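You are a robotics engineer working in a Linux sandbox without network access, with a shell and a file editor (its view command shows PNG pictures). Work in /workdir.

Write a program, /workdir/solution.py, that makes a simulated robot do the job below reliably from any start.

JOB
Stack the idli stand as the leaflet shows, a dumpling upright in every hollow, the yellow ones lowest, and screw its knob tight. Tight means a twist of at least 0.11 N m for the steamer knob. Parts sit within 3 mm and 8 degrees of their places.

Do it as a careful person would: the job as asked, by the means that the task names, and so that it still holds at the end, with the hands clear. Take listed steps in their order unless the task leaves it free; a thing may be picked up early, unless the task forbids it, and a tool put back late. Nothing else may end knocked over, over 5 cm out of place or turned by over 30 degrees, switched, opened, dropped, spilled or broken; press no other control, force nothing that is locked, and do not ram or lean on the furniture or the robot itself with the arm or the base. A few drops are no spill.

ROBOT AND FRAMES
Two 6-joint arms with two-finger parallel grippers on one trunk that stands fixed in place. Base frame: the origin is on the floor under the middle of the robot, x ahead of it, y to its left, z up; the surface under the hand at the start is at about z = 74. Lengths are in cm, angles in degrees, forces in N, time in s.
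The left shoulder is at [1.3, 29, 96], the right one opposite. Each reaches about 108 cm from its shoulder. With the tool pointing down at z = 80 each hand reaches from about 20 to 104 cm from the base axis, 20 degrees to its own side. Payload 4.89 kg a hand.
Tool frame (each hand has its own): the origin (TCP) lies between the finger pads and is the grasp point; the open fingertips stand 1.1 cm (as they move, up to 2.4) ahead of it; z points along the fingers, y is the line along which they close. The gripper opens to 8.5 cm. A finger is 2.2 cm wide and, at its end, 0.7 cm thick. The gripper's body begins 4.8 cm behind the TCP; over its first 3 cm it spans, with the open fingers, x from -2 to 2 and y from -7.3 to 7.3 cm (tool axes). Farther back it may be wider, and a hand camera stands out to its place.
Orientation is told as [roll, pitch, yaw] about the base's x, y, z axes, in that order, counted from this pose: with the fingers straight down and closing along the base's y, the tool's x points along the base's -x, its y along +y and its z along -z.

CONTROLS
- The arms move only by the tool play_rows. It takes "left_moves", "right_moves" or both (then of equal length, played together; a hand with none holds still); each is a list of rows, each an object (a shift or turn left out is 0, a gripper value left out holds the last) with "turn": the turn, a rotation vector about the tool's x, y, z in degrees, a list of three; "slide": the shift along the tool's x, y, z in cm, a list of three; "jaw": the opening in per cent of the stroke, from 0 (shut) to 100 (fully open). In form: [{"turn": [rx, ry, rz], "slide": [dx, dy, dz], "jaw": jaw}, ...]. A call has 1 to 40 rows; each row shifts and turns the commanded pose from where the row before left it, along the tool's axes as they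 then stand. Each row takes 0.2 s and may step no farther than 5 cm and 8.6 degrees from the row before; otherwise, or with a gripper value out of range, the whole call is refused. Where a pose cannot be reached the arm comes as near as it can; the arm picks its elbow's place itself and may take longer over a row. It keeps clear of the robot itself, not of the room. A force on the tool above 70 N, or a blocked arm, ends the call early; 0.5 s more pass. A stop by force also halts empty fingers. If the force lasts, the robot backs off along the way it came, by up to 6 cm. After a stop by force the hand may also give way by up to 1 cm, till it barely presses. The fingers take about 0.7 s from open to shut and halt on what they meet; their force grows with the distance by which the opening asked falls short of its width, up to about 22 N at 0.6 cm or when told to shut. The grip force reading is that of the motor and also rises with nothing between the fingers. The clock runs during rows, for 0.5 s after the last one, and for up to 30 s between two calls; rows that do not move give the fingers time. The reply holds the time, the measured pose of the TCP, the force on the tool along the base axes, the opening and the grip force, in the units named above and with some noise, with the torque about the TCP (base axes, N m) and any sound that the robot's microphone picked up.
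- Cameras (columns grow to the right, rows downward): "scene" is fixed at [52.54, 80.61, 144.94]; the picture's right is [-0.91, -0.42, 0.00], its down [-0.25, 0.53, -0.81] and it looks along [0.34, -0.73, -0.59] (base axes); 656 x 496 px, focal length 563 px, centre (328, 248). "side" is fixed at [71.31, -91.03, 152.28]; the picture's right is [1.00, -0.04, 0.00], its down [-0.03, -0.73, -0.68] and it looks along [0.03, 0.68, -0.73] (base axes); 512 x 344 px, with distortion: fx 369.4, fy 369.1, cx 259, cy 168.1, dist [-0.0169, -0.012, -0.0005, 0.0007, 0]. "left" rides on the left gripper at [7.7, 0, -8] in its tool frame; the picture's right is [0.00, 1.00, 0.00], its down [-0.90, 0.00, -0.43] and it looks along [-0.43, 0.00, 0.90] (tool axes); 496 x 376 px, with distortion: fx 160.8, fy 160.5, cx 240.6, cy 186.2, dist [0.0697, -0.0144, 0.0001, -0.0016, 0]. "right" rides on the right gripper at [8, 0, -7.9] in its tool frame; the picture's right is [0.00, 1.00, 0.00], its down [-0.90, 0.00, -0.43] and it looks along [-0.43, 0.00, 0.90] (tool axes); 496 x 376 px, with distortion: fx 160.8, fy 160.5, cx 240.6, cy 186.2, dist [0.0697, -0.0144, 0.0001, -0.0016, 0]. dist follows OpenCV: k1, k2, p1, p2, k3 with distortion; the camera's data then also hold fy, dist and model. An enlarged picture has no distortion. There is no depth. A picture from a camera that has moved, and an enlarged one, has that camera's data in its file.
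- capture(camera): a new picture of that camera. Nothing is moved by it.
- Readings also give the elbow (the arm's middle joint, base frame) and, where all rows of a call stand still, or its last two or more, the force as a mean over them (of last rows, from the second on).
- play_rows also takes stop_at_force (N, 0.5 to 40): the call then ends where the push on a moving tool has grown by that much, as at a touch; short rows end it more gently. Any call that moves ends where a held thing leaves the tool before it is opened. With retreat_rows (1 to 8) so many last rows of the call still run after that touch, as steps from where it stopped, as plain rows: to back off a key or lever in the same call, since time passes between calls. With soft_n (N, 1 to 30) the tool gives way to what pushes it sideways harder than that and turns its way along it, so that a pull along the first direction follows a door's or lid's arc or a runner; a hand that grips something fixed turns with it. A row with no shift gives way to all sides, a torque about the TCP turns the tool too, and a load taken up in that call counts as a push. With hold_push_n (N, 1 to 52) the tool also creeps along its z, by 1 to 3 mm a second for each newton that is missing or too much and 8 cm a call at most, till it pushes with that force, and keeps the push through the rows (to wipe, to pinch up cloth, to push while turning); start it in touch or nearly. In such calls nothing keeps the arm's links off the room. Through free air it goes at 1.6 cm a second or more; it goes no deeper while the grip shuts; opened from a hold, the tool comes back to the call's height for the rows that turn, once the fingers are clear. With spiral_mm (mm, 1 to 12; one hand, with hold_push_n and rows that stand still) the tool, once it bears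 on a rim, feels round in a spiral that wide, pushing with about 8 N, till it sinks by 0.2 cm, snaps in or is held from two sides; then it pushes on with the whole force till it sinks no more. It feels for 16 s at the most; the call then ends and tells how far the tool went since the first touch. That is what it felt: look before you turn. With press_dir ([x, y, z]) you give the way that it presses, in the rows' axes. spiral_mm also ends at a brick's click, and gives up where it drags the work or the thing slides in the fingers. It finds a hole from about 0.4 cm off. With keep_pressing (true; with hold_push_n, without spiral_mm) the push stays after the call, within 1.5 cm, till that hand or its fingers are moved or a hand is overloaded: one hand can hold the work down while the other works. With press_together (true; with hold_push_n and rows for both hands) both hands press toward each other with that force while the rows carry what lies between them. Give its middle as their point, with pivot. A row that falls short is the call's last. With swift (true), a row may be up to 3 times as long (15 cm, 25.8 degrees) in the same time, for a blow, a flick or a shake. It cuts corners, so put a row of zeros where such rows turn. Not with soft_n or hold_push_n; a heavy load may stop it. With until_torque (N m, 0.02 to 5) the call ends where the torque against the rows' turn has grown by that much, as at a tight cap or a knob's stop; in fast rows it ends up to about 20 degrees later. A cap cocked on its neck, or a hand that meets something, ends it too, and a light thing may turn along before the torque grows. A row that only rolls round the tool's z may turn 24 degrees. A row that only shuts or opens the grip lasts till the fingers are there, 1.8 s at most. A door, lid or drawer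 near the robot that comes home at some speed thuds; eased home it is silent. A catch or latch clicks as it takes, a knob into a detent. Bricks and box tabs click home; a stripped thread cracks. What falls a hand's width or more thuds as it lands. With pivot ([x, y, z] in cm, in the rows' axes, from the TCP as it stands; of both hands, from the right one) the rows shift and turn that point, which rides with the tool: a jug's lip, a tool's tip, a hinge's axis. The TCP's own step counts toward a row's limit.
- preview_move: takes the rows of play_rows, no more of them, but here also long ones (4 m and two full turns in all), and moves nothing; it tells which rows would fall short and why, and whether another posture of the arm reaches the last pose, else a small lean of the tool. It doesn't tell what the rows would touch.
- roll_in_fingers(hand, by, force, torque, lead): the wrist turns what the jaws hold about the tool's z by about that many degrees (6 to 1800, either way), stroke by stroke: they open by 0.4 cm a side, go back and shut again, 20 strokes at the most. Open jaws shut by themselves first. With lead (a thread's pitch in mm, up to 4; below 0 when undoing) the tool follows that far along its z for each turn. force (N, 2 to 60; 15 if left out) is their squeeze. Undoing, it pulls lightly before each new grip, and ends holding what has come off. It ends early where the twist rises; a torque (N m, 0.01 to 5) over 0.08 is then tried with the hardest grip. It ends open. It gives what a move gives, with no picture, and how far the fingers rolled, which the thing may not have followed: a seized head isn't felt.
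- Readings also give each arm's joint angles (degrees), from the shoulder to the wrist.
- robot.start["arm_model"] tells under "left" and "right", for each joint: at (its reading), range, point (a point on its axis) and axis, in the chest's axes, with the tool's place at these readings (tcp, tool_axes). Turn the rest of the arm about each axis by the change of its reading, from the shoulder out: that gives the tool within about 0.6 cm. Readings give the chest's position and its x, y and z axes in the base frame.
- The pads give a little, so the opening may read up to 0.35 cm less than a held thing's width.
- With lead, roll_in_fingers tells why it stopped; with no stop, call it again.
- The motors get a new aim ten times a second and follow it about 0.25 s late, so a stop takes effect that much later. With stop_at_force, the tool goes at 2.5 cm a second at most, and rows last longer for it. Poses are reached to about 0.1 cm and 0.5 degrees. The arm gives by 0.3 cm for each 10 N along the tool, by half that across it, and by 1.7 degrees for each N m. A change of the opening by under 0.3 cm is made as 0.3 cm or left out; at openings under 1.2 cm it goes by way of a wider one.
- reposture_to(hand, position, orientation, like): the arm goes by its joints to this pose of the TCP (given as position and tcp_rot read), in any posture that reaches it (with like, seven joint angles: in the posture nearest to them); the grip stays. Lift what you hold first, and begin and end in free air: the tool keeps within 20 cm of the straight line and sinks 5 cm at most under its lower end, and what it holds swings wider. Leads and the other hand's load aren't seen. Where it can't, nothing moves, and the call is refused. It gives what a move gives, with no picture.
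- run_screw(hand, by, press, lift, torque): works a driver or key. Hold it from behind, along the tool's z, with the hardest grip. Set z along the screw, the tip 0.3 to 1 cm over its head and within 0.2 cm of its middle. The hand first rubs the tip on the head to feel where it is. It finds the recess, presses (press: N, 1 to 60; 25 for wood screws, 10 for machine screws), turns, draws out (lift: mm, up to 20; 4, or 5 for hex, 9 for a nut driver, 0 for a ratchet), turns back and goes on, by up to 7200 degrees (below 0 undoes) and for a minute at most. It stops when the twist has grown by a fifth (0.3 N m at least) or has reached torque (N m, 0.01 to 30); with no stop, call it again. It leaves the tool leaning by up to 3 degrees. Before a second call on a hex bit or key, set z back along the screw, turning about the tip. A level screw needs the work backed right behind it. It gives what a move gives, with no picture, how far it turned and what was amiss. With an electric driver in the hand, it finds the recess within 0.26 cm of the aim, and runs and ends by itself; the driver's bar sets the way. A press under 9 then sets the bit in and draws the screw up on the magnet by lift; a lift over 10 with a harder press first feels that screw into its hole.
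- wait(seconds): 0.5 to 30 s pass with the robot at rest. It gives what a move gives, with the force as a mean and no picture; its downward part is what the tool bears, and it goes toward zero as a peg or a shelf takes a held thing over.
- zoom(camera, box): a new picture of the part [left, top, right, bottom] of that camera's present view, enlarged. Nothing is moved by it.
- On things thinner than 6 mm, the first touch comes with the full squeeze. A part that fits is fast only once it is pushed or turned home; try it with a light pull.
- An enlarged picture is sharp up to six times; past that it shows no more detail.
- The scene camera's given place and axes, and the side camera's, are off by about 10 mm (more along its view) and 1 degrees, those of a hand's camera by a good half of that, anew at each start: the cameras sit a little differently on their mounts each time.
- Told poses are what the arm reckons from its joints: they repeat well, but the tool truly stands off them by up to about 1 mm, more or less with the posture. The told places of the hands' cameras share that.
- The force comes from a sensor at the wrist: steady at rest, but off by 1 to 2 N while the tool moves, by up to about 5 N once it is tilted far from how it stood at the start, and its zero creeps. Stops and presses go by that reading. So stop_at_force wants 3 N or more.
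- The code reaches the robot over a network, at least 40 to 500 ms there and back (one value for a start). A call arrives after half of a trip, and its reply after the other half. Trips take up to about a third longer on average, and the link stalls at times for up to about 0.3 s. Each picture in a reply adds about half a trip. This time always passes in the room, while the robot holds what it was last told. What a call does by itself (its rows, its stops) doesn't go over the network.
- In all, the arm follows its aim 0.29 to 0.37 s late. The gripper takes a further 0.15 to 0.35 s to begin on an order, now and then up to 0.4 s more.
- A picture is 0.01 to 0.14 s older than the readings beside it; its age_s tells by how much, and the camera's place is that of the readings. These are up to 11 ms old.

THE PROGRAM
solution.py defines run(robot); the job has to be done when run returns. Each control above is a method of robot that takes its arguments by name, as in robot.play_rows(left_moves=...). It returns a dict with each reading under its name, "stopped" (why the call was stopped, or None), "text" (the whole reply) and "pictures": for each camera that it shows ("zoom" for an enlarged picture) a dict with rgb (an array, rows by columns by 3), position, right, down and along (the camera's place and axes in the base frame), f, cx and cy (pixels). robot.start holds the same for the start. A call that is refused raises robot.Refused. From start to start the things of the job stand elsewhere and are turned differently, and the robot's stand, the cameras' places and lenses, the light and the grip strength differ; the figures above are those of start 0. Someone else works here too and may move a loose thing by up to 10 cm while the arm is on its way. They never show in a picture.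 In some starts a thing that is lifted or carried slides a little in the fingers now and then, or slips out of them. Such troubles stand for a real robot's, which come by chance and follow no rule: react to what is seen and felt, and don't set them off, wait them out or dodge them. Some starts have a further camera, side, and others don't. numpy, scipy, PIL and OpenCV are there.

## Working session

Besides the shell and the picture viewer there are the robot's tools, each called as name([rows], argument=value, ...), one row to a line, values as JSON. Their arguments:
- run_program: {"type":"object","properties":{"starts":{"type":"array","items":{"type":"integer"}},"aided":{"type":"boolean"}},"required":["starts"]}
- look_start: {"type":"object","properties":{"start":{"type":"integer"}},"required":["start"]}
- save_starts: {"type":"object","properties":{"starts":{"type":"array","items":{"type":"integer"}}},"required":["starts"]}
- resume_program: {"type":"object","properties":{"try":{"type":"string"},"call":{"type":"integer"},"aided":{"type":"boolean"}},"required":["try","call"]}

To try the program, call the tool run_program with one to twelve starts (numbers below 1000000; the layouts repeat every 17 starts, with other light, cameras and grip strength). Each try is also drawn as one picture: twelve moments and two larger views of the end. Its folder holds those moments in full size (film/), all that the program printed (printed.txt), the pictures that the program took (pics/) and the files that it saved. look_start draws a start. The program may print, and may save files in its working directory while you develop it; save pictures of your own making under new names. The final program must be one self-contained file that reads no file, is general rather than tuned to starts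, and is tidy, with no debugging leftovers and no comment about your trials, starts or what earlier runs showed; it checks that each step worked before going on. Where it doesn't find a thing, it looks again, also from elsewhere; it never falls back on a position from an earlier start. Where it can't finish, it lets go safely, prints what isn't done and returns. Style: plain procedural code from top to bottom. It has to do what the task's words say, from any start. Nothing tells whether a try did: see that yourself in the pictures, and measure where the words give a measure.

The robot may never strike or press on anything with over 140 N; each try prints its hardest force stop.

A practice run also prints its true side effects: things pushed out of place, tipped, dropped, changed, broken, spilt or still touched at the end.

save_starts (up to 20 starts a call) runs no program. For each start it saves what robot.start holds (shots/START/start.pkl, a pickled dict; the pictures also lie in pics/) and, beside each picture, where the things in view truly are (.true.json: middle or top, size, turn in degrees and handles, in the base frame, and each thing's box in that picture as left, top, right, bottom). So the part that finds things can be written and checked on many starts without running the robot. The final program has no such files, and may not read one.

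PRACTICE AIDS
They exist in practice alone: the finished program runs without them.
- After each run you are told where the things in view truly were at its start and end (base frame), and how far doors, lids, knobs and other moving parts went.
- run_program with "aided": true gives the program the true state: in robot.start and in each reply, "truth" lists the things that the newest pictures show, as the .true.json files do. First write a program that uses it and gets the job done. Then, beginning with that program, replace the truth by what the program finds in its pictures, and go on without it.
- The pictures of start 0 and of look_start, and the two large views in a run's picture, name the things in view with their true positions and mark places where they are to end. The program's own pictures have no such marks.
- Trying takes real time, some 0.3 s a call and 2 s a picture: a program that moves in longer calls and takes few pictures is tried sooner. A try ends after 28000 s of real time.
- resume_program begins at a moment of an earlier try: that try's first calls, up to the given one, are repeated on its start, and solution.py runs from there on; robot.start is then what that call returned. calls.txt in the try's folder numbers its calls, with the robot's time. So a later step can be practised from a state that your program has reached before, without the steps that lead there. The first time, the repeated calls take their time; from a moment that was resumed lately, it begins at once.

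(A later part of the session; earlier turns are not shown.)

```bash
cd /workdir; cat src/00_head* src/10_geometry* src/20_motion* src/30_camera*
```

```text
"""Stacks the idli stand: spacers, plates and dumplings in the leaflet's order, then the knob.

Lengths are in cm and angles in degrees. A pose is a 4 x 4 matrix in the base frame.
"""
import itertools

import cv2
import numpy as np
from scipy import ndimage
from scipy.optimize import least_squares
from scipy.spatial.transform import Rotation

HANDS = ("right", "left")
UP = np.array([0.0, 0.0, 1.0])

# The arms.
UPPER_ARM, FOREARM, WRIST_SIDE, WRIST_LINK, TOOL_LENGTH = 42.5, 39.2, 13.4, 10.0, 24.2
FULL_REACH = 81.2
WRIST_TURN = 168.0
STROKE = 8.5
FINGERS_DOWN = np.diag([-1.0, 1.0, -1.0, 1.0])

# The parts.
FOOT_RADIUS, BOSS_HEIGHT, ROD_RADIUS, TIP_RADIUS, ROD_HEIGHT = 6.6, 1.2, 0.3, 0.18, 15.85
SPACER_RADIUS, BORE_RADIUS = 1.0, 0.35
SPACER_HEIGHT = {"short": 2.0, "long": 4.4}
PLATE_RADIUS, DECK_HEIGHT, DECK_THICKNESS, RIM_HEIGHT = 9.15, 1.5, 0.3, 0.9
HOLLOW_OFFSET, HOLLOW_RADIUS, HOLLOW_DEPTH = 5.2, 3.1, 1.2
STEAM_HOLES = np.array([[r * np.cos(np.radians(a + b)), r * np.sin(np.radians(a + b)), 0.0]
                        for a in (0, 90, 180, 270) for r, b in ((2.4, 0), (6.6, 0), (7.7, 6), (7.7, -6))])
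TOP_DECK, BOARD_HEIGHT, LEAFLET_HEIGHT, LEAFLET_SLOPE = 12.9, 1.0, 32.0, 0.25
PROFILES = {"round": [[(0, 0), (1.04, 0), (1.55, 0.39), (1.8, 1.09), (1.75, 1.79), (1.4, 2.5), (0.79, 2.91), (0, 3.03)]],
            "pointed": [[(0, 0), (1.1, 0), (1.54, 0.42), (1.74, 1.14), (1.59, 1.95), (0.27, 3.52), (0, 3.69)]],
            "short": [[(0, 0), (1.0, 0), (1.0, 2.0), (0, 2.0)]],
            "long": [[(0, 0), (1.0, 0), (1.0, 4.4), (0, 4.4)]],
            "knob": [[(0, 0), (0.88, 0), (0.88, 1.4), (0, 1.4)],
                     [(0, 0.8), (0.88, 0.8), (1.46, 1.39), (1.46, 2.29), (1.19, 2.63), (0, 2.63)]]}

# How high above its base each small thing is gripped, how wide it is there, and where that point lies in the tool.
WAIST = {"round": 1.35, "pointed": 1.3, "short": 1.45, "long": 3.3, "knob": 1.85}
WIDTH = {"round": 3.6, "pointed": 3.5, "short": 2.0, "long": 2.0, "knob": 2.9}
GRIP_POINT = {"round": (-0.4, 0, 1.45), "pointed": (-0.45, 0, 1.5), "short": (0, 0, 1.7), "long": (0, 0, 1.4),
              "knob": (0, 0, 1.7)}
RESTING = {"short": (0, 90), "long": (0, 90), "knob": (0, 67, 90, 180)}
DUMPLINGS = ("round", "pointed")
NAMES = {"round": "yellow dumpling", "pointed": "white dumpling", "short": "short spacer", "long": "long spacer", "knob": "knob",
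         "plate": "plate"}
LAYERS = ("round", "pointed", "pointed")
SOFT_GRIP, RELEASE_HEIGHT, TIP_OVER_WAIST, UPRIGHT = 3.46, 0.6, 2.2, 8.0
FINAL_TWIST, LEAD = 0.2, 1.0

# With the tool leaning this far, its camera looks straight down on what the fingers hold.
LEAN = 40.0
PITCHES = np.arange(-45, 51, 5)
RIM_LEAN, RIM_GRIP_HEIGHT = 25.0, 0.3
TRAVEL_HEIGHT = 23.0
CELL = 0.25
OVEREXPOSED = 250

S = {}


class Failed(Exception):
    """A step did not work."""


# A picture that shows nothing of what was looked for may also leave a fit without data.
TROUBLES = (Failed, ValueError, IndexError, cv2.error)


# ---------------------------------------------------------------- geometry

def unit(v):
    return v / np.linalg.norm(v, axis=-1, keepdims=True)


def wrap(angle, period=360.0):
    return (angle + period / 2) % period - period / 2


def heading(angle):
    return np.array([np.cos(np.radians(angle)), np.sin(np.radians(angle)), 0.0])


def bearing(v):
    return np.degrees(np.arctan2(v[1], v[0]))


def span(a, b):
    """The level distance between two points."""
    return np.hypot(a[0] - b[0], a[1] - b[1])


def frame(place=(0, 0, 0), turn=(0, 0, 0)):
    """The pose at a place, turned by a rotation vector."""
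    pose = np.eye(4)
    pose[:3, :3] = Rotation.from_rotvec(np.radians(turn)).as_matrix()
    pose[:3, 3] = place
    return pose


def turn_of(pose):
    return np.degrees(Rotation.from_matrix(pose[:3, :3]).as_rotvec())


def apply(pose, points):
    return np.asarray(points, float) @ pose[:3, :3].T + pose[:3, 3]


def shifted(pose, shift):
    moved = pose.copy()
    moved[:3, 3] += shift
    return moved


def tool_pose(place, roll, pitch, yaw, point=(0, 0, 0)):
    """The pose of a tool that has its given point at a place."""
    pose = np.eye(4)
    pose[:3, :3] = Rotation.from_euler("xyz", [roll, pitch, yaw], degrees=True).as_matrix()
    pose = pose @ FINGERS_DOWN
    pose[:3, 3] = np.asarray(place, float) - pose[:3, :3] @ np.asarray(point, float)
    return pose


def at_height(place, height):
    """The point over a place, so high above the table."""
    return np.array([place[0], place[1], S["table"] + height])


# ---------------------------------------------------------------- reach and clearance

def posture(hand, pose):
    """How far the arm is stretched, how far its wrist is turned, its bearing and points along its links."""
    side = 1.0 if hand == "right" else -1.0
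    shoulder = S["shoulder"][hand]
    wrist = pose[:3, 3] - TOOL_LENGTH * pose[:3, 2]
    way = bearing(wrist - shoulder) - side * np.degrees(np.arcsin(min(1.0, WRIST_SIDE / span(wrist, shoulder))))
    ahead, across = heading(way), heading(way + 90)
    link = unit(np.cross(pose[:3, 2], across))
    bend = wrist - WRIST_LINK * link
    end = bend - side * WRIST_SIDE * across
    stretch = np.linalg.norm(end - shoulder)
    twist = np.degrees(np.arctan2(np.cross(link, pose[:3, 0]) @ pose[:3, 2], -link @ pose[:3, 0]))
    rise = np.arctan2(end[2] - shoulder[2], (end - shoulder) @ ahead) + np.arccos(np.clip(
        (UPPER_ARM ** 2 + stretch ** 2 - FOREARM ** 2) / (2 * UPPER_ARM * stretch), -1, 1))
    elbow = shoulder + UPPER_ARM * (np.cos(rise) * ahead + np.sin(rise) * UP)
    links = np.vstack([np.linspace(pose[:3, 3] - 17 * pose[:3, 2], wrist, 3), np.linspace(wrist, bend, 3),
                       np.linspace(bend, end, 4), np.linspace(end, elbow, 10)])
    return stretch, twist, way, links


def reachable(hand, pose):
    stretch, twist, _, _ = posture(hand, pose)
    return 25 < stretch < FULL_REACH and abs(twist) < WRIST_TURN


def angles_of(hand, pose):
    """Roll, pitch and yaw of a pose, the yaw counted the way that the wrist has to turn."""
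    angles = Rotation.from_matrix((pose @ FINGERS_DOWN)[:3, :3]).as_euler("xyz", degrees=True)
    _, twist, way, _ = posture(hand, pose)
    angles[2] = way + twist + wrap(angles[2] - way - twist)
    return angles


def fingertip(opening):
    """How far the fingertips stand ahead of the TCP."""
    return np.sqrt(5.715 ** 2 - (opening / 2 - 0.55) ** 2) - 3.295


def hand_boxes(opening):
    """Boxes round the fingers, the body and the camera, as ranges along the tool's axes."""
    tip, pad = fingertip(opening), opening / 2
    finger = [((-1.1, 1.1), (pad, pad + 0.7), (tip - 3.8, tip)),
              ((-0.9, 0.9), (pad, pad + 1.3), (tip - 4.6, tip - 0.7)),
              ((-1.8, 1.8), (pad - 0.3, pad + 3.0), (-5.0, tip - 4.0))]
    other = [(x, (-y[1], -y[0]), z) for x, y, z in finger]
    width = 6.5 + 0.1 * opening
    return finger + other + [((-2.0, 2.0), (-width, width), (-10.0, -4.8)), ((-4.0, 4.0), (-4.3, 4.3), (-17.0, -10.0)),
                             ((-5.8, -3.2), (-1.7, 1.7), (-12.9, -8.4)), ((3.8, 10.3), (-1.7, 1.7), (-13.0, -8.5))]


def hand_points(opening):
    key = ("hand", round(opening, 1))
    if key not in S:
        points = []
        for box in hand_boxes(opening):
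            grid = np.stack(np.meshgrid(*[np.linspace(a, b, int((b - a) / 1.1) + 2) for a, b in box]), -1).reshape(-1, 3)
            points.append(grid[((grid == grid.min(0)) | (grid == grid.max(0))).any(1)])
        S[key] = np.vstack(points)
    return S[key]


def outline_of(thing):
    """Upright cylinders round a thing, as (x, y, radius, height)."""
    x, y = thing["at"][:2]
    if thing["kind"] == "plate":
        return [(x, y, PLATE_RADIUS, DECK_HEIGHT + RIM_HEIGHT)]
    if thing["kind"] != "foot":
        return [(x, y, 1.9 if thing["kind"] in DUMPLINGS else 1.5, 5.4)]
    return [(x, y, FOOT_RADIUS, BOSS_HEIGHT), (x, y, SPACER_RADIUS, S["stack"]), (x, y, ROD_RADIUS, ROD_HEIGHT)]


def obstacles(skip):
    """Upright cylinders (x, y, radius, z of the top) round the things on the table and on the stand.

    Skip is a thing, or "rod" for work along the rod, or "hollow" for work in the top plate's hollows.
    """
    cylinders = [(0.0, 0.0, 0.0, 0.0)] + [part for thing in S["things"] if thing is not skip
                                          for part in outline_of(thing)[:1 if skip == "rod" else None]]
    if S["tiers"]:
        deck = S["tiers"][-1]["deck"]
        cylinders.append((*S["foot"]["at"][:2], PLATE_RADIUS, deck + (-2.5 if skip == "hollow" else RIM_HEIGHT)))
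        for index in S["tiers"][-1]["filled"]:
            cylinders += [(*hollow(index)[:2], 1.8, deck + 1.2), (*hollow(index)[:2], 1.0, deck + 2.4)]
    return np.array(cylinders) + [0, 0, 0, S["table"]]


def hollow(index):
    """The middle of the bottom of a hollow of the top plate."""
    tier = S["tiers"][-1]
    return at_height(S["foot"]["at"], tier["deck"] - HOLLOW_DEPTH) + HOLLOW_OFFSET * heading(tier["yaw"] + 45 + 90 * index)


def outside(out, over):
    """The distance from a body, given the distances from its side and its top."""
    return np.where((out > 0) & (over > 0), np.hypot(out, over), np.maximum(out, over))


def leaflet_gap(points):
    if "leaflet" not in S:
        return np.full(len(points), np.inf)
    front, right, left = S["leaflet"]
    height = points[:, 2] - S["table"]
    beside = np.maximum(right - points[:, 1], points[:, 1] - left)
    return outside(outside(front + LEAFLET_SLOPE * height - points[:, 0], beside), height - LEAFLET_HEIGHT)


def board_gap(points):
    if "board" not in S:
        return np.full(len(points), np.inf)
    pose, half = S["board"]
    local = apply(np.linalg.inv(pose), points)
    return outside((np.abs(local[:, :2]) - half).max(1), local[:, 2])


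def gaps(points, skip=None):
    """The distance of each point from the nearest thing."""
    cylinders = obstacles(skip)
    out = np.hypot(points[:, None, 0] - cylinders[:, 0], points[:, None, 1] - cylinders[:, 1]) - cylinders[:, 2]
    return np.minimum(outside(out, points[:, None, 2] - cylinders[:, 3]).min(1), leaflet_gap(points))


def rod_gap(pose, opening):
    """How near the hand comes to the rod."""
    ends = [at_height(S["foot"]["at"], height) for height in (BOSS_HEIGHT, ROD_HEIGHT)]
    rod, boxes = apply(np.linalg.inv(pose), np.linspace(*ends, 40))[:, None], np.array(hand_boxes(opening))
    beyond = np.maximum(boxes[..., 0] - rod, rod - boxes[..., 1])
    return (np.linalg.norm(np.maximum(beyond, 0), axis=-1) + np.minimum(beyond.max(-1), 0)).min() - ROD_RADIUS


def clearance(hand, pose, opening, skip=None):
    """How near the hand and the arm come to the things on the table. The fingertips may come near the table."""
    local, links = hand_points(opening), posture(hand, pose)[3]
    points = apply(pose, local)
    ground = np.minimum(points[:, 2] - S["table"], board_gap(points)) + np.where(local[:, 2] > -1.5, 0.6, -0.2)
    rod = np.inf if "foot" not in S or skip is S["foot"] or skip == "rod" else rod_gap(pose, opening) - 0.3
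    return min(gaps(points, skip).min(), ground.min(), rod, gaps(links, skip).min() - 6.5, links[:, 2].min() - S["table"] - 7.5)


def apart(hand, pose, other_pose):
    """How near an arm comes to the other one."""
    mine, other = (np.vstack([posture(h, p)[3], apply(p, [(0, 0, -2), (0, 0, -9), (5, 0, -10)])])
                   for h, p in ((hand, pose), (other_hand(hand), other_pose)))
    return np.linalg.norm(mine[:, None] - other, axis=2).min() - 13.0


def other_hand(hand):
    return HANDS[1 - HANDS.index(hand)]


# ---------------------------------------------------------------- motion

def reading(hand, name):
    return np.array(S["reply"][hand + "_" + name], float)


def pose_of(hand):
    return tool_pose(reading(hand, "position"), *reading(hand, "tcp_rot"))


def opening_of(hand):
    return float(reading(hand, "opening"))


def note(hand, reply):
    """Keeps a reply, and where it leaves the hand. True if the call was stopped."""
    S["reply"] = reply
    drift(hand)
    S["aim"][hand] = pose_of(hand)
    return bool(reply["stopped"])


def follow(hand, poses, step=4.5, opening=None, **options):
    """Moves the tool through poses, in rows of at most the given step. True if it was stopped on the way."""
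    rows, last = [], S["aim"][hand]
    for pose in poses:
        change = np.linalg.inv(last) @ pose
        turn = turn_of(change)
        count = int(max(np.linalg.norm(change[:3, 3]) / step, np.linalg.norm(turn) / 8.3)) + 1
        for i in range(count):
            slide = frame(turn=-turn * i / count)[:3, :3] @ change[:3, 3] / count
            rows.append({"slide": slide.tolist(), "turn": (turn / count).tolist()})
        last = pose
    if opening is not None:
        rows[0]["jaw"] = 100 * opening / STROKE
    if not options:
        rows.append({})
    for first in range(0, len(rows), 40):
        for row in rows[first:first + 40]:
            S["aim"][hand] = S["aim"][hand] @ frame(row.get("slide", (0, 0, 0)), row.get("turn", (0, 0, 0)))
        if note(hand, S["robot"].play_rows(**{hand + "_moves": rows[first:first + 40]}, **options)):
            return True
    return False


def move(hand, poses, step=4.5, opening=None):
    """A move through free air."""
    if follow(hand, poses, step, opening):
        raise Failed("the %s hand was %s" % (hand, S["reply"]["stopped"]))


def set_jaw(hand, opening):
    note(hand, S["robot"].play_rows(**{hand + "_moves": [{"jaw": 100 * opening / STROKE}, {}]}))


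def raised(pose):
    """A pose brought up to where the hand passes over everything."""
    return shifted(pose, UP * max(0.0, S["table"] + TRAVEL_HEIGHT - pose[2, 3]))


def drawn_in(hand, pose):
    """A pose drawn toward the shoulder till it is in reach and clear of the leaflet."""
    for _ in range(80):
        stretch, _, _, links = posture(hand, pose)
        points = apply(pose, np.vstack([hand_points(STROKE), S["load"][hand]]))
        gap = min(leaflet_gap(links).min() - 7.0, leaflet_gap(points).min() - 1.0)
        if stretch < FULL_REACH and gap > 0:
            break
        pose = shifted(pose, 0.5 * heading(bearing(S["shoulder"][hand] - pose[:3, 3])))
    return pose


def glide(hand, start, goal, step=4.0):
    """Poses from one pose to another that turn the wrist the way it can go and stay in reach."""
    first, last = angles_of(hand, start), angles_of(hand, goal)
    count = int(max(np.linalg.norm(goal[:3, 3] - start[:3, 3]) / step, np.linalg.norm(last - first) / (1.9 * step))) + 1
    return [drawn_in(hand, tool_pose(start[:3, 3] + (goal[:3, 3] - start[:3, 3]) * i / count,
                                     *(first + (last - first) * i / count))) for i in range(1, count)] + [goal]


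def route(hand, goal, step=4.0):
    """Poses that lead up, across and down to a goal."""
    start = S["aim"][hand]
    stops = [start, drawn_in(hand, raised(start)), drawn_in(hand, raised(goal)), goal]
    return [pose for a, b in zip(stops, stops[1:]) if not np.allclose(a, b) for pose in glide(hand, a, b, step)] or [goal]


def park(hand):
    """Takes a hand out of the other's way."""
    place = at_height(S["shoulder"][hand] + [42, 12 if hand == "left" else -12, 0], TRAVEL_HEIGHT + 5)
    if span(place, S["aim"][hand][:3, 3]) > 1:
        move(hand, route(hand, tool_pose(place, 0, 0, np.clip(angles_of(hand, S["aim"][hand])[2], -120, 120))))


def travel(hand, goal, step=4.0, opening=None, beside=False):
    """Goes to a pose over the things. The other hand makes room, unless this one is to work beside it."""
    if not beside:
        park(other_hand(hand))
    move(hand, route(hand, goal, step), step + 0.5, opening)


# ---------------------------------------------------------------- cameras

def told_camera(picture):
    pose = np.eye(4)
    pose[:3, :3] = np.column_stack([picture["right"], picture["down"], picture["along"]])
    pose[:3, 3] = picture["position"]
    return pose


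def mount_of(hand):
    """The pose of a hand's camera in the tool frame."""
    return S["mount"][hand] @ S["mount_error"][hand]


def project(view, points):
    local = apply(np.linalg.inv(view["camera"]), points)
    return view["f"] * local[..., :2] / np.maximum(local[..., 2:], 0.1) + view["centre"]


def rays(view, pixels):
    flat = (np.asarray(pixels, float) - view["centre"]) / view["f"]
    return unit(np.concatenate([flat, np.ones_like(flat[..., :1])], -1) @ view["camera"][:3, :3].T)


def onto_plane(view, pixels, point, normal=UP):
    """Where the lines of sight through pixels meet a plane."""
    eye, ways = view["camera"][:3, 3], rays(view, pixels)
    return eye + ways * (((point - eye) @ normal) / (ways @ normal))[..., None]


def sample(image, pixels):
    pixels = pixels.astype(np.float32)
    return cv2.remap(image, pixels[..., 0], pixels[..., 1], cv2.INTER_LINEAR, borderMode=cv2.BORDER_REPLICATE)


def look(hand, point, radius):
    """An enlarged picture of what lies within a radius of a point."""
    lens = S["robot"].start["pictures"][hand]
    height, width = lens["rgb"].shape[:2]
    local = apply(np.linalg.inv(pose_of(hand) @ mount_of(hand)), point)
    ball = local + radius * unit(np.array([d for d in itertools.product((-1.0, 0.0, 1.0), repeat=3) if any(d)]))
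    flat = ball[:, :2] / np.maximum(ball[:, 2:], 0.1)
    pixels = flat * lens["f"] + [lens["cx"], lens["cy"]]
    size = np.array([width, height])
    half = size / 2 * np.clip((np.ptp(pixels, axis=0) / size).max(), 1 / 6, 0.9)
    middle = np.clip((pixels.min(0) + pixels.max(0)) / 2, half, size - half)
    box = [int(round(v)) for v in np.concatenate([middle - half, middle + half])]
    picture = S["robot"].zoom(camera=hand, box=box)["pictures"]["zoom"]
    told = told_camera(picture)
    return corrected({"hand": hand, "raw": picture["rgb"], "told": told, "tool": told @ np.linalg.inv(S["mount"][hand]),
                      "f": np.array([picture["f"], picture.get("fy", picture["f"])]),
                      "centre": np.array([picture["cx"], picture["cy"]]), "opening": opening_of(hand)})


def corrected(view):
    """A view with what is known by now of its camera's mount and colour cast. Overexposed colours count as the brightest."""
    rgb = (view["raw"] / S["white"][view["hand"]]).astype(np.float32)
    view = dict(view, camera=view["told"] @ S["mount_error"][view["hand"]],
                rgb=np.where(view["raw"] < OVEREXPOSED, rgb, rgb.max(-1, keepdims=True)))
    return dict(view, free=free_of_hand(view))


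def free_of_hand(view):
    """A mask of the pixels that the hand's own fingers leave free."""
    free = np.ones(view["rgb"].shape[:2], np.uint8)
    for box in hand_boxes(view["opening"])[:7]:
        corners = apply(view["tool"], list(itertools.product(*box)))
        cv2.fillConvexPoly(free, cv2.convexHull(np.clip(project(view, corners), -9000, 9000).astype(np.int32)), 0)
    return free


def in_sight(hand, pose, point, radius):
    """Whether the camera of a hand at a pose shows all round a point, clear of the fingers."""
    x, y, z = apply(np.linalg.inv(pose @ mount_of(hand)), point)
    lowest = 0.33 if radius > 5 or abs(x) + radius < 0.3 * z else 0.17
    return z > 0 and abs(x) + 1.6 * radius < 1.25 * z and -1.0 * z < y - 1.4 * radius and y + radius < lowest * z


def viewpoint(hand, point, eye, radius, pitches=(LEAN, 20, 0), yaws=None, other_poses=()):
    """A pose that puts a hand's camera at or near the eye's place and shows a point, or None."""
    _, pitch_now, yaw_now = angles_of(hand, S["aim"][hand])
    choices = []
    for pitch in pitches:
        for yaw in yaw_now + np.arange(-180, 180, 20) if yaws is None else yaws:
            wanted = tool_pose(eye, 0, pitch, yaw, mount_of(hand)[:3, 3])
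            pose = drawn_in(hand, wanted)
            if reachable(hand, pose) and in_sight(hand, pose, point, radius):
                room = min([12.0] + [apart(hand, pose, other) for other in other_poses])
                cost = abs(angles_of(hand, pose)[2] - yaw_now) + abs(pitch - pitch_now) - 30 * room
                choices += [(cost + 30 * span(pose[:3, 3], wanted[:3, 3]), pose)] if room > 1 else []
    for _, pose in sorted(choices, key=lambda choice: choice[0]):
        if all(clearance(hand, step, STROKE) > 1.5 for step in (pose, drawn_in(hand, raised(pose)))):
            return pose
    return None


def go_and_see(hand, point, eye, radius, **options):
    """Takes a picture of a point from the eye's place or near it. None if the hand cannot get there."""
    pose = viewpoint(hand, point, eye, radius, **options)
    if pose is None:
        return None
    travel(hand, pose, opening=STROKE)
    return look(hand, point, radius)


def set_up(robot):
    start = robot.start
    S.clear()
    S.update(robot=robot, reply=start, table=74.0, things=[], tiers=[], stack=BOSS_HEIGHT, attempt=0, slid=0,
             shoulder={}, aim={}, mount={}, mount_error={}, white={}, load={}, held={})
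    for hand in HANDS:
        S["shoulder"][hand] = np.add(start["chest position"], start["arm_model"][hand]["point"][0])
        S["aim"][hand] = pose_of(hand)
        S["mount"][hand] = np.linalg.inv(pose_of(hand)) @ told_camera(start["pictures"][hand])
        S["mount_error"][hand], S["white"][hand], S["load"][hand] = np.eye(4), np.ones(3), np.zeros((0, 3))
```

```bash
cd /workdir; cat src/40_plates* src/50_survey*
```

```text
# ---------------------------------------------------------------- plates, and the cameras' true mounts

def disc(radius):
    return cv2.getStructuringElement(cv2.MORPH_ELLIPSE, (2 * int(radius) + 1,) * 2)


def flatten(view, pose, radius, cell):
    """The picture as it lies on a pose's x-y plane, where it is valid, and the cells' places in that plane."""
    ticks = np.arange(-radius, radius + cell / 2, cell)
    grid = np.stack(np.meshgrid(ticks, ticks, [0.0]), -1)[:, :, 0]
    pixels = project(view, apply(pose, grid))
    return sample(view["rgb"], pixels), usable(view, pixels), grid


def usable(view, pixels):
    inside = ((pixels > 1) & (pixels < np.array(view["free"].shape[::-1]) - 2)).all(-1)
    return inside & (sample(view["free"], pixels) > 0)


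def dark_spots(view, pose, radius):
    """Small dark spots on a bright plane, as places in that plane."""
    rgb, valid, grid = flatten(view, pose, radius, 0.05)
    light = cv2.GaussianBlur(rgb[..., 1], (0, 0), 1.0)
    around = cv2.morphologyEx(light, cv2.MORPH_CLOSE, disc(7))
    depth = (around - light) / (around + 10)
    count, labels, stats, _ = cv2.connectedComponentsWithStats(((depth > 0.25) & valid).astype(np.uint8))
    sizes = stats[:, 2:4]
    good = [i for i in range(1, count) if 3 <= sizes[i].min() and sizes[i].max() <= min(12, 1.7 * sizes[i].min())]
    middles = np.array(ndimage.center_of_mass(depth - 0.2, labels, good)).reshape(-1, 2)
    return grid[0, 0] + 0.05 * np.column_stack([middles[:, ::-1], np.zeros(len(middles))])


def match_holes(view, guess, reach, turns=range(0, 90, 2)):
    """Pairs a plate's steam holes with dark spots: the plate's pose in the guessed plane, the holes, their pixels."""
    spots = dark_spots(view, guess, PLATE_RADIUS + reach)
    best, pose = 0.0, np.eye(4)
    for turn in turns:
        shifts = (spots[:, None] - apply(frame(turn=turn * UP), STEAM_HOLES)).reshape(-1, 3)
        shifts = shifts[np.linalg.norm(shifts, axis=1) < reach]
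        votes = np.exp(-((shifts[:, None] - shifts) ** 2).sum(-1) / 0.3 ** 2).sum(1)
        if len(votes) and votes.max() > best:
            best, pose = votes.max(), frame(shifts[votes.argmax()], turn * UP)
    if best < 3:
        return None
    away = np.linalg.norm(apply(pose, STEAM_HOLES)[:, None] - spots, axis=2)
    found = away.min(1) < 0.5
    if found.sum() < 7:
        return None
    return guess @ pose, STEAM_HOLES[found], project(view, apply(guess, spots[away.argmin(1)][found]))


def misses(view, points, pixels):
    """By how many cm points miss the lines of sight through their pixels."""
    depth = apply(np.linalg.inv(view["camera"]), points)[:, 2:]
    return ((project(view, points) - pixels) * depth / view["f"]).ravel()


def plate_pose(view, guess, reach, level=True, turns=range(0, 90, 2)):
    """The pose of a plate's deck from its steam holes, or None."""
    for _ in range(2):
        match = match_holes(view, guess, reach, turns)
        if match is None:
            return None
        pose, holes, pixels = match
        stiff = np.array([0, 0, 0.01, 1, 1, 0]) if level else np.full(6, 0.001)
        fit = least_squares(lambda q: np.append(misses(view, apply(pose @ frame(q[:3], q[3:]), holes), pixels), stiff * q),
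                            np.zeros(6), loss="cauchy", f_scale=0.04)
        guess, reach, turns = pose @ frame(fit.x[:3], fit.x[3:]), 0.5, [0]
    return guess if (np.abs(fit.fun[:-6]).reshape(-1, 2).max(1) < 0.08).sum() >= 7 else None


def pair_views(views, error, place):
    """Each picture of one plate with the holes that it shows, and that plate's rough pose."""
    pairs, plate = [], None
    for view in views:
        match = match_holes(dict(view, camera=view["told"] @ error), frame(place), 3.0)
        if match is not None:
            plate = match[0] if plate is None else plate
            quarter = 90 * round(bearing((np.linalg.inv(plate) @ match[0])[:3, 0]) / 90)
            pairs.append((view, apply(frame(turn=quarter * UP), match[1]), match[2]))
    return pairs, plate


def fit_mount(views, place):
    """The error of a camera's mount, and the pose of a plate, from several pictures of that plate. Or None."""
    error = max((frame(along * UP) for along in (0.0, -1.5, 1.5)),
                key=lambda tried: sum(len(holes) for _, holes, _ in pair_views(views, tried, place)[0]))
    for _ in range(2):
        pairs, plate = pair_views(views, error, place)
        if len(pairs) < 4:
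            return None

        def errors(q):
            return np.concatenate([0.01 * q[:6]] + [
                misses(dict(view, camera=view["told"] @ frame(q[:3], q[3:6])),
                       apply(plate @ frame(q[6:9], q[9] * UP), holes), pixels) for view, holes, pixels in pairs])

        fit = least_squares(errors, np.zeros(10), loss="soft_l1", f_scale=0.04)
        error, plate = frame(fit.x[:3], fit.x[3:6]), plate @ frame(fit.x[6:9], fit.x[9] * UP)
        place = plate[:3, 3]
    return (error, plate) if np.percentile(np.abs(fit.fun), 90) < 0.12 else None


def white_of(colours, share):
    """The colour cast of the palest share of some pixels, leaving out those that are overexposed."""
    colours = np.reshape(colours, (-1, 3)).astype(float)
    colours = colours[colours.max(1) < OVEREXPOSED]
    pale = colours[colours.min(1) >= np.quantile(colours.min(1), 1 - share)]
    return np.median(pale / pale[:, 1:2], axis=0)


def calibrate(hand, place):
    """Finds how a hand's camera truly sits, and its colour cast, from pictures of a plate all round. True if it did."""
    way = bearing(place - S["shoulder"][hand]) + (9 if hand == "left" else -9)
    views = []
    for turn, pitch in ((140, 45), (70, 10), (0, -15), (0, 10), (-70, 10), (-140, 45)):
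        along = (tool_pose(place, 0, pitch + 8, way + turn) @ mount_of(hand))[:3, 2]
        eye = place - along * max(34, (TRAVEL_HEIGHT + 11) / -along[2])
        views.append(go_and_see(hand, place, eye, PLATE_RADIUS + 1.5, pitches=[pitch], yaws=[way + turn]))
    views = [view for view in views if view is not None]
    found = fit_mount(views, place)
    if found is None:
        return False
    S["mount_error"][hand], plate = found
    S["white"][hand] = white_of([flatten(dict(corrected(view), rgb=view["raw"]), plate, 5.5, 0.25)[0] for view in views], 0.9)
    S.setdefault("decks", []).append(plate[2, 3])
    return True


def deck_edges():
    """Points on the edges of a plate's hollows and steam holes, and the ways across those edges."""
    circles = [(HOLLOW_OFFSET * heading(a), HOLLOW_RADIUS, 6) for a in range(45, 360, 90)] + [(h, 0.18, 60) for h in STEAM_HOLES]
    ways = [(middle, radius, heading(a)) for middle, radius, step in circles for a in range(0, 360, step)]
    return np.array([middle + radius * way for middle, radius, way in ways]), np.array([way for _, _, way in ways])


def edge_strength(view, slopes, pose, points, ways):
    """How clearly a picture has an edge across each way at points of a pose, from -1 to 1; and the pixels."""
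    pixels = project(view, apply(pose, points))
    along = unit(project(view, apply(pose, points + 0.02 * np.cross(UP, ways))) - pixels)
    slope = sample(slopes, pixels.reshape(len(pixels), -1, 2)).reshape(pixels.shape)
    across, beside = along[..., 0] * slope[..., 1] - along[..., 1] * slope[..., 0], (along * slope).sum(-1)
    valid = usable(view, pixels.reshape(len(pixels), -1, 2)).reshape(pixels.shape[:-1])
    return valid * (across ** 2 - beside ** 2) / (across ** 2 + beside ** 2 + 0.12 ** 2), pixels, along


def track_plate(view, guesses, stiff=0.0, fewest=150):
    """The pose of a plate's deck from the edges on it, starting at the best of some guesses, and a score up to 1.

    Stiff keeps the guess's tilt. The score is lower if fewer points of the edges than the fewest are in sight.
    """
    points, ways = deck_edges()
    light = np.sqrt(view["rgb"][..., 1] + 5)
    coarse, fine = (np.dstack(np.gradient(cv2.GaussianBlur(light, (0, 0), blur))[::-1]) for blur in (2.0, 0.9))
    scores = [edge_strength(view, 2 * coarse, guess, points[:240], ways[:240])[0].mean() for guess in guesses]
    results = []
    for index in np.argsort(scores)[::-1][:3]:
        pose = guesses[index]
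        for reach, count in ((0.45, 240), (0.25, 240), (0.12, None), (0.06, None)):
            offsets = np.linspace(-reach, reach, 25)[:, None]
            across = ways[:count, None]
            strength, pixels, along = edge_strength(view, fine, pose, points[:count, None] + offsets * across, across)
            best = (np.arange(len(pixels)), (strength - 0.1 * (offsets.T / reach) ** 2).argmax(1))
            good = strength[best] > 0.25
            if good.sum() < 30:
                break
            pixels, along, chosen = pixels[best][good], along[best][good], points[:count][good]

            def errors(q):
                missed = misses(view, apply(pose @ frame(q[:3], q[3:]), chosen), pixels).reshape(-1, 2)
                return np.concatenate([missed[:, 0] * along[:, 1] - missed[:, 1] * along[:, 0], 0.01 * q, stiff * q[3:5]])

            q = least_squares(errors, np.zeros(6), loss="cauchy", f_scale=reach / 4, max_nfev=15).x
            pose = pose @ frame(q[:3], q[3:])
        strength = edge_strength(view, fine, pose, points[:240], ways[:240])[0]
        results.append((pose, float(strength.sum() / max(fewest, np.count_nonzero(strength)))))
    return max(results, key=lambda result: result[1])


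# ---------------------------------------------------------------- finding the things

def hues(rgb):
    """Masks of the table's red, the board's green, the yellow dough and all that has no colour."""
    smooth = cv2.GaussianBlur(rgb, (0, 0), 0.8) + 2
    red, warm = np.log(smooth[..., 0] / smooth[..., 1]), np.log(smooth[..., 1] / smooth[..., 2])
    return {"red": (red > 0.2) & (warm < 0.55 * red), "green": red < -0.14,
            "yellow": (warm > 0.5) & (red > -0.05) & (red < 0.42), "grey": (red > -0.12) & (red < 0.15) & (warm < 0.26)}


def chart(views, height):
    """The table at a height, put together from the views that look most steeply down: colours, seen cells, places."""
    grid = np.stack(np.meshgrid(np.arange(40, 130, CELL), np.arange(-90, 75, CELL), [S["table"] + height]), -1)[:, :, 0]
    rgb, nearest = np.zeros(grid.shape, np.float32), np.full(grid.shape[:2], np.inf)
    for view in views:
        pixels = project(view, grid)
        away = np.linalg.norm(grid - view["camera"][:3, 3], axis=-1)
        better = usable(view, pixels) & (away < nearest)
        rgb[better], nearest[better] = sample(view["rgb"], pixels)[better], away[better]
    return rgb, np.isfinite(nearest), grid


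def charted(mask, points):
    """What a chart's mask holds at places."""
    cells = (np.asarray(points)[..., 1::-1] - [-90, 40]) / CELL
    return ndimage.map_coordinates(mask.astype(np.uint8), np.moveaxis(cells, -1, 0), order=0) > 0


def hull_of(mask):
    """The convex hull of a mask's broad parts."""
    broad = cv2.morphologyEx(mask.astype(np.uint8), cv2.MORPH_OPEN, disc(2.5 / CELL))
    hull = np.zeros_like(broad)
    if broad.any():
        cv2.fillConvexPoly(hull, cv2.convexHull(cv2.findNonZero(broad)), 1)
    return hull > 0


def filled(mask, largest):
    """A mask with its holes filled, up to so many cells in size."""
    labels, _ = ndimage.label(~mask)
    return mask | (np.bincount(labels.ravel()) <= largest)[labels]


def discs_in(mask, cell, smallest):
    """The largest discs that fit into a mask without much overlap, as (row, column, radius)."""
    room = cv2.distanceTransform(np.pad(mask, 1).astype(np.uint8), cv2.DIST_L2, 0)[1:-1, 1:-1] * cell
    peaks = np.argwhere((room >= smallest) & (room == cv2.dilate(room, disc(0.6 * smallest / cell))))
    discs = []
    for row, column in sorted(peaks, key=lambda peak: -room[tuple(peak)]):
        if all(np.hypot(row - r, column - c) * cell > radius + 0.3 * room[row, column] for r, c, radius in discs):
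            discs.append((row, column, room[row, column]))
    return discs


def find_furniture(views):
    """Notes how far the table reaches and where the leaflet stands."""
    rgb, seen, grid = chart(views, 0.0)
    hue = hues(rgb)
    S["top"] = hull_of(hue["red"] & seen)
    rest = filled(hue["grey"] & seen, 12 / CELL ** 2) & S["top"]
    for thing in large_things(views):
        rest &= np.linalg.norm(grid[..., :2] - thing["at"][:2], axis=-1) > outline_of(thing)[0][2] + 1.2
    labels, count = ndimage.label(cv2.morphologyEx(rest.astype(np.uint8), cv2.MORPH_OPEN, disc(2.5 / CELL)))
    if count:
        card = grid[labels == 1 + np.bincount(labels.ravel())[1:].argmax()]
        edge = card[card[:, 0] < card[:, 0].min() + 5]
        S["leaflet"] = (edge[:, 0].min(), edge[:, 1].min(), edge[:, 1].max())


def large_things(views):
    """The plates and the foot that views show whole."""
    rgb, seen, grid = chart(views, 1.2)
    steel = filled(hues(rgb)["grey"] & seen, 12 / CELL ** 2)
    things = []
    for row, column, radius in discs_in(steel, CELL, 5.5):
        place = grid[row, column]
        ring = place + (radius + 1.3) * np.array([heading(a) for a in range(0, 360, 5)])
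        bare = charted(hues(rgb)["red"] | hues(rgb)["green"], ring).mean()
        if bare > 0.45 and charted(seen, ring).mean() > 0.9 and charted(S["top"], ring).mean() > 0.7 and radius < 10.5:
            things.append({"kind": "plate" if radius > 7.4 else "foot", "at": place})
    return things


def small_things(view):
    """The dumplings, spacers and knob that a view shows whole."""
    middle = onto_plane(view, np.array(view["free"].shape[::-1]) / 2, at_height((0, 0), 1.7))
    rgb, valid, grid = flatten(view, frame(middle), 34, 0.1)
    grid, hue, eye = grid + middle, hues(rgb), view["camera"][:3, 3]
    behind = eye + (grid - eye) * (eye[2] - S["table"]) / (eye[2] - middle[2])
    light = cv2.GaussianBlur(rgb[..., 1], (0, 0), 0.8)
    if not (hue["red"] & valid).any():
        return []
    light /= np.median(rgb[hue["red"] & valid][:, 0])
    grey = filled(hue["grey"] & valid, 120) & charted(S["top"], behind)
    things = []
    for colour, mask in (("yellow", filled(hue["yellow"] & valid, 120)), ("grey", grey)):
        for row, column, radius in discs_in(mask, 0.1, 0.55 if colour == "grey" else 1.1):
            if radius > 2.3 or not 30 < min(row, column) <= max(row, column) < len(grid) - 31:
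                continue
            near = np.s_[row - 30:row + 31, column - 30:column + 31]
            out = np.linalg.norm(grid[near] - grid[row, column], axis=-1)
            ring = (out > radius + 0.5) & (out < radius + 1.0)
            if not valid[near][out < radius + 1.0].all() or mask[near][ring].mean() > 0.35:
                continue
            shade = np.median(light[near][out < 0.9 * radius])
            bore = light[near][out < 0.45].min() / np.median(light[near][(out > 0.5) & (out < 0.85)])
            kind = ("round" if colour == "yellow" else "spacer" if radius < 1.4 and bore < 0.5
                    else "knob" if shade < 1.05 and 0.9 < radius < 1.6 else "pointed" if radius > 1.3 else "stray")
            if not behind_stand(eye, grid[row, column], 0.5):
                things.append({"kind": kind, "at": grid[row, column]})
    return things


def behind_stand(eye, point, margin):
    """Whether the stand, as it is stacked by now, comes within a margin of the line of sight to a point."""
    if "foot" not in S:
        return False
    line = np.linspace(point, eye, 80)
    out, height = np.hypot(*(line - S["foot"]["at"])[:, :2].T) - margin, line[:, 2] - S["table"]
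    plates = S["tiers"][-1]["deck"] + RIM_HEIGHT if S["tiers"] else 0.0
    return bool((((out < SPACER_RADIUS) & (height < ROD_HEIGHT + 2)) | ((out < PLATE_RADIUS) & (height < plates))).any())


def note_board(views):
    rgb, seen, grid = chart(views, BOARD_HEIGHT)
    S["green"] = np.where(seen, hues(rgb)["green"] & S["top"], S.get("green", False))
    cells = grid[hull_of(cv2.morphologyEx(S["green"].astype(np.uint8), cv2.MORPH_CLOSE, disc(2 / CELL)))]
    if len(cells):
        middle, size, turn = cv2.minAreaRect(cells[:, :2].astype(np.float32))
        S["board"] = (frame(at_height(middle, BOARD_HEIGHT), turn * UP), np.array(size) / 2 + 0.9)


def note_things(found, gone):
    """Takes found things into the list. Listed things that were not found again are dropped where gone says so."""
    kept = []
    for thing in found:
        twins = [old for old in S["things"] if old["kind"] == thing["kind"] and span(old["at"], thing["at"]) < 2.6]
        if not twins:
            S["things"].append(thing)
        twin = min(twins, key=lambda old: span(old["at"], thing["at"]), default=thing)
        if not any(twin is other for other in kept):
            twin["at"] = thing["at"]
            kept.append(twin)
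    S["things"] = [old for old in S["things"]
                   if old["kind"] == "foot" or any(old is other for other in kept) or not gone(old)]


def loose_plates(views):
    return [thing for thing in large_things(views)
            if thing["kind"] == "plate" and not (S["tiers"] and span(thing["at"], S["foot"]["at"]) < 8)]


def find_foot(views):
    """The place of the disc on the table whose edge is most like the foot's, or None."""
    fits = [rings(view, frame(at_height(thing["at"], 0.2)), [FOOT_RADIUS], 2.0, 0.1)
            for thing in large_things(views) if thing["kind"] == "foot" for view in views]
    place, score = max(fits, key=lambda fit: fit[1], default=(None, 0.0))
    trace(None, "foot", place, score)
    return place if score > 0.6 else None


def survey_views(shift=(0, 0)):
    """Pictures of the whole table, from above everything that stands on it."""
    views = []
    for hand, spots in (("left", ((70, 14), (70, 40), (98, 40), (98, 14))),
                        ("right", ((70, -12), (70, -36), (70, -60), (98, -60), (98, -36), (98, -12)))):
        for x, y in np.add(spots, shift):
            eye = at_height((x - (20 if x < 84 else 8), y), LEAFLET_HEIGHT + 14)
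            views.append(go_and_see(hand, at_height((x, y), 2), eye, 19, pitches=(0, 20, 40)))
    return [view for view in views if view is not None]


def take_stock(views):
    """Lists the things anew from pictures of the whole table."""
    find_furniture(views)
    note_board(views)
    foot = None if S["tiers"] else find_foot(views)
    if foot is not None:
        S["foot"]["at"] = foot
    found = [(span(view["camera"][:3, 3], thing["at"]), thing) for view in views for thing in small_things(view)]
    note_things(loose_plates(views) + [thing for _, thing in sorted(found, key=lambda pair: pair[0])], lambda old: True)


def scan(hand, place, radius=16):
    """Looks at the table round a place from above, and brings the list of things up to date there. True if it could."""
    place = at_height(place, 1.7)
    lean = heading(bearing(place - S["foot"]["at"])) * (10 if S["tiers"] and span(place, S["foot"]["at"]) < 16 else 0)
    view = go_and_see(hand, place, at_height(place + lean - [4, 0, 0], 2.2 * radius + 2), radius, pitches=(20, 0, 40))
    if view is None:
        return False
    note_board([view])
    note_things(loose_plates([view]) + small_things(view),
                lambda old: span(old["at"], place) < (radius - 12 if old["kind"] == "plate" else radius - 4))
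    return True


def get_bearings():
    """Surveys the table, calibrates both hand cameras on a plate and lists the things."""
    done = set()
    for shift in ((0, 0), (-5, 8), (4, -8)):
        views = survey_views(shift)
        for hand in set(HANDS) - done:
            S["white"][hand] = white_of(np.vstack([view["raw"] for view in views if view["hand"] == hand]), 0.1)
        views = [corrected(view) for view in views]
        find_furniture(views)
        plates = sorted(loose_plates(views), key=lambda plate: np.linalg.norm(plate["at"][:2]))
        for hand in HANDS:
            if hand not in done and plates and calibrate(hand, at_height(plates[0]["at"], DECK_HEIGHT)):
                done.add(hand)
        views = [corrected(view) for view in views]
        foot = find_foot(views)
        if len(done) == 2 and foot is not None:
            S["table"] = np.mean(S["decks"]) - DECK_HEIGHT
            S["foot"] = {"kind": "foot", "at": foot}
            S["things"] = [S["foot"]]
            take_stock(views)
            return
    raise Failed("the foot or the plates were not found")
```

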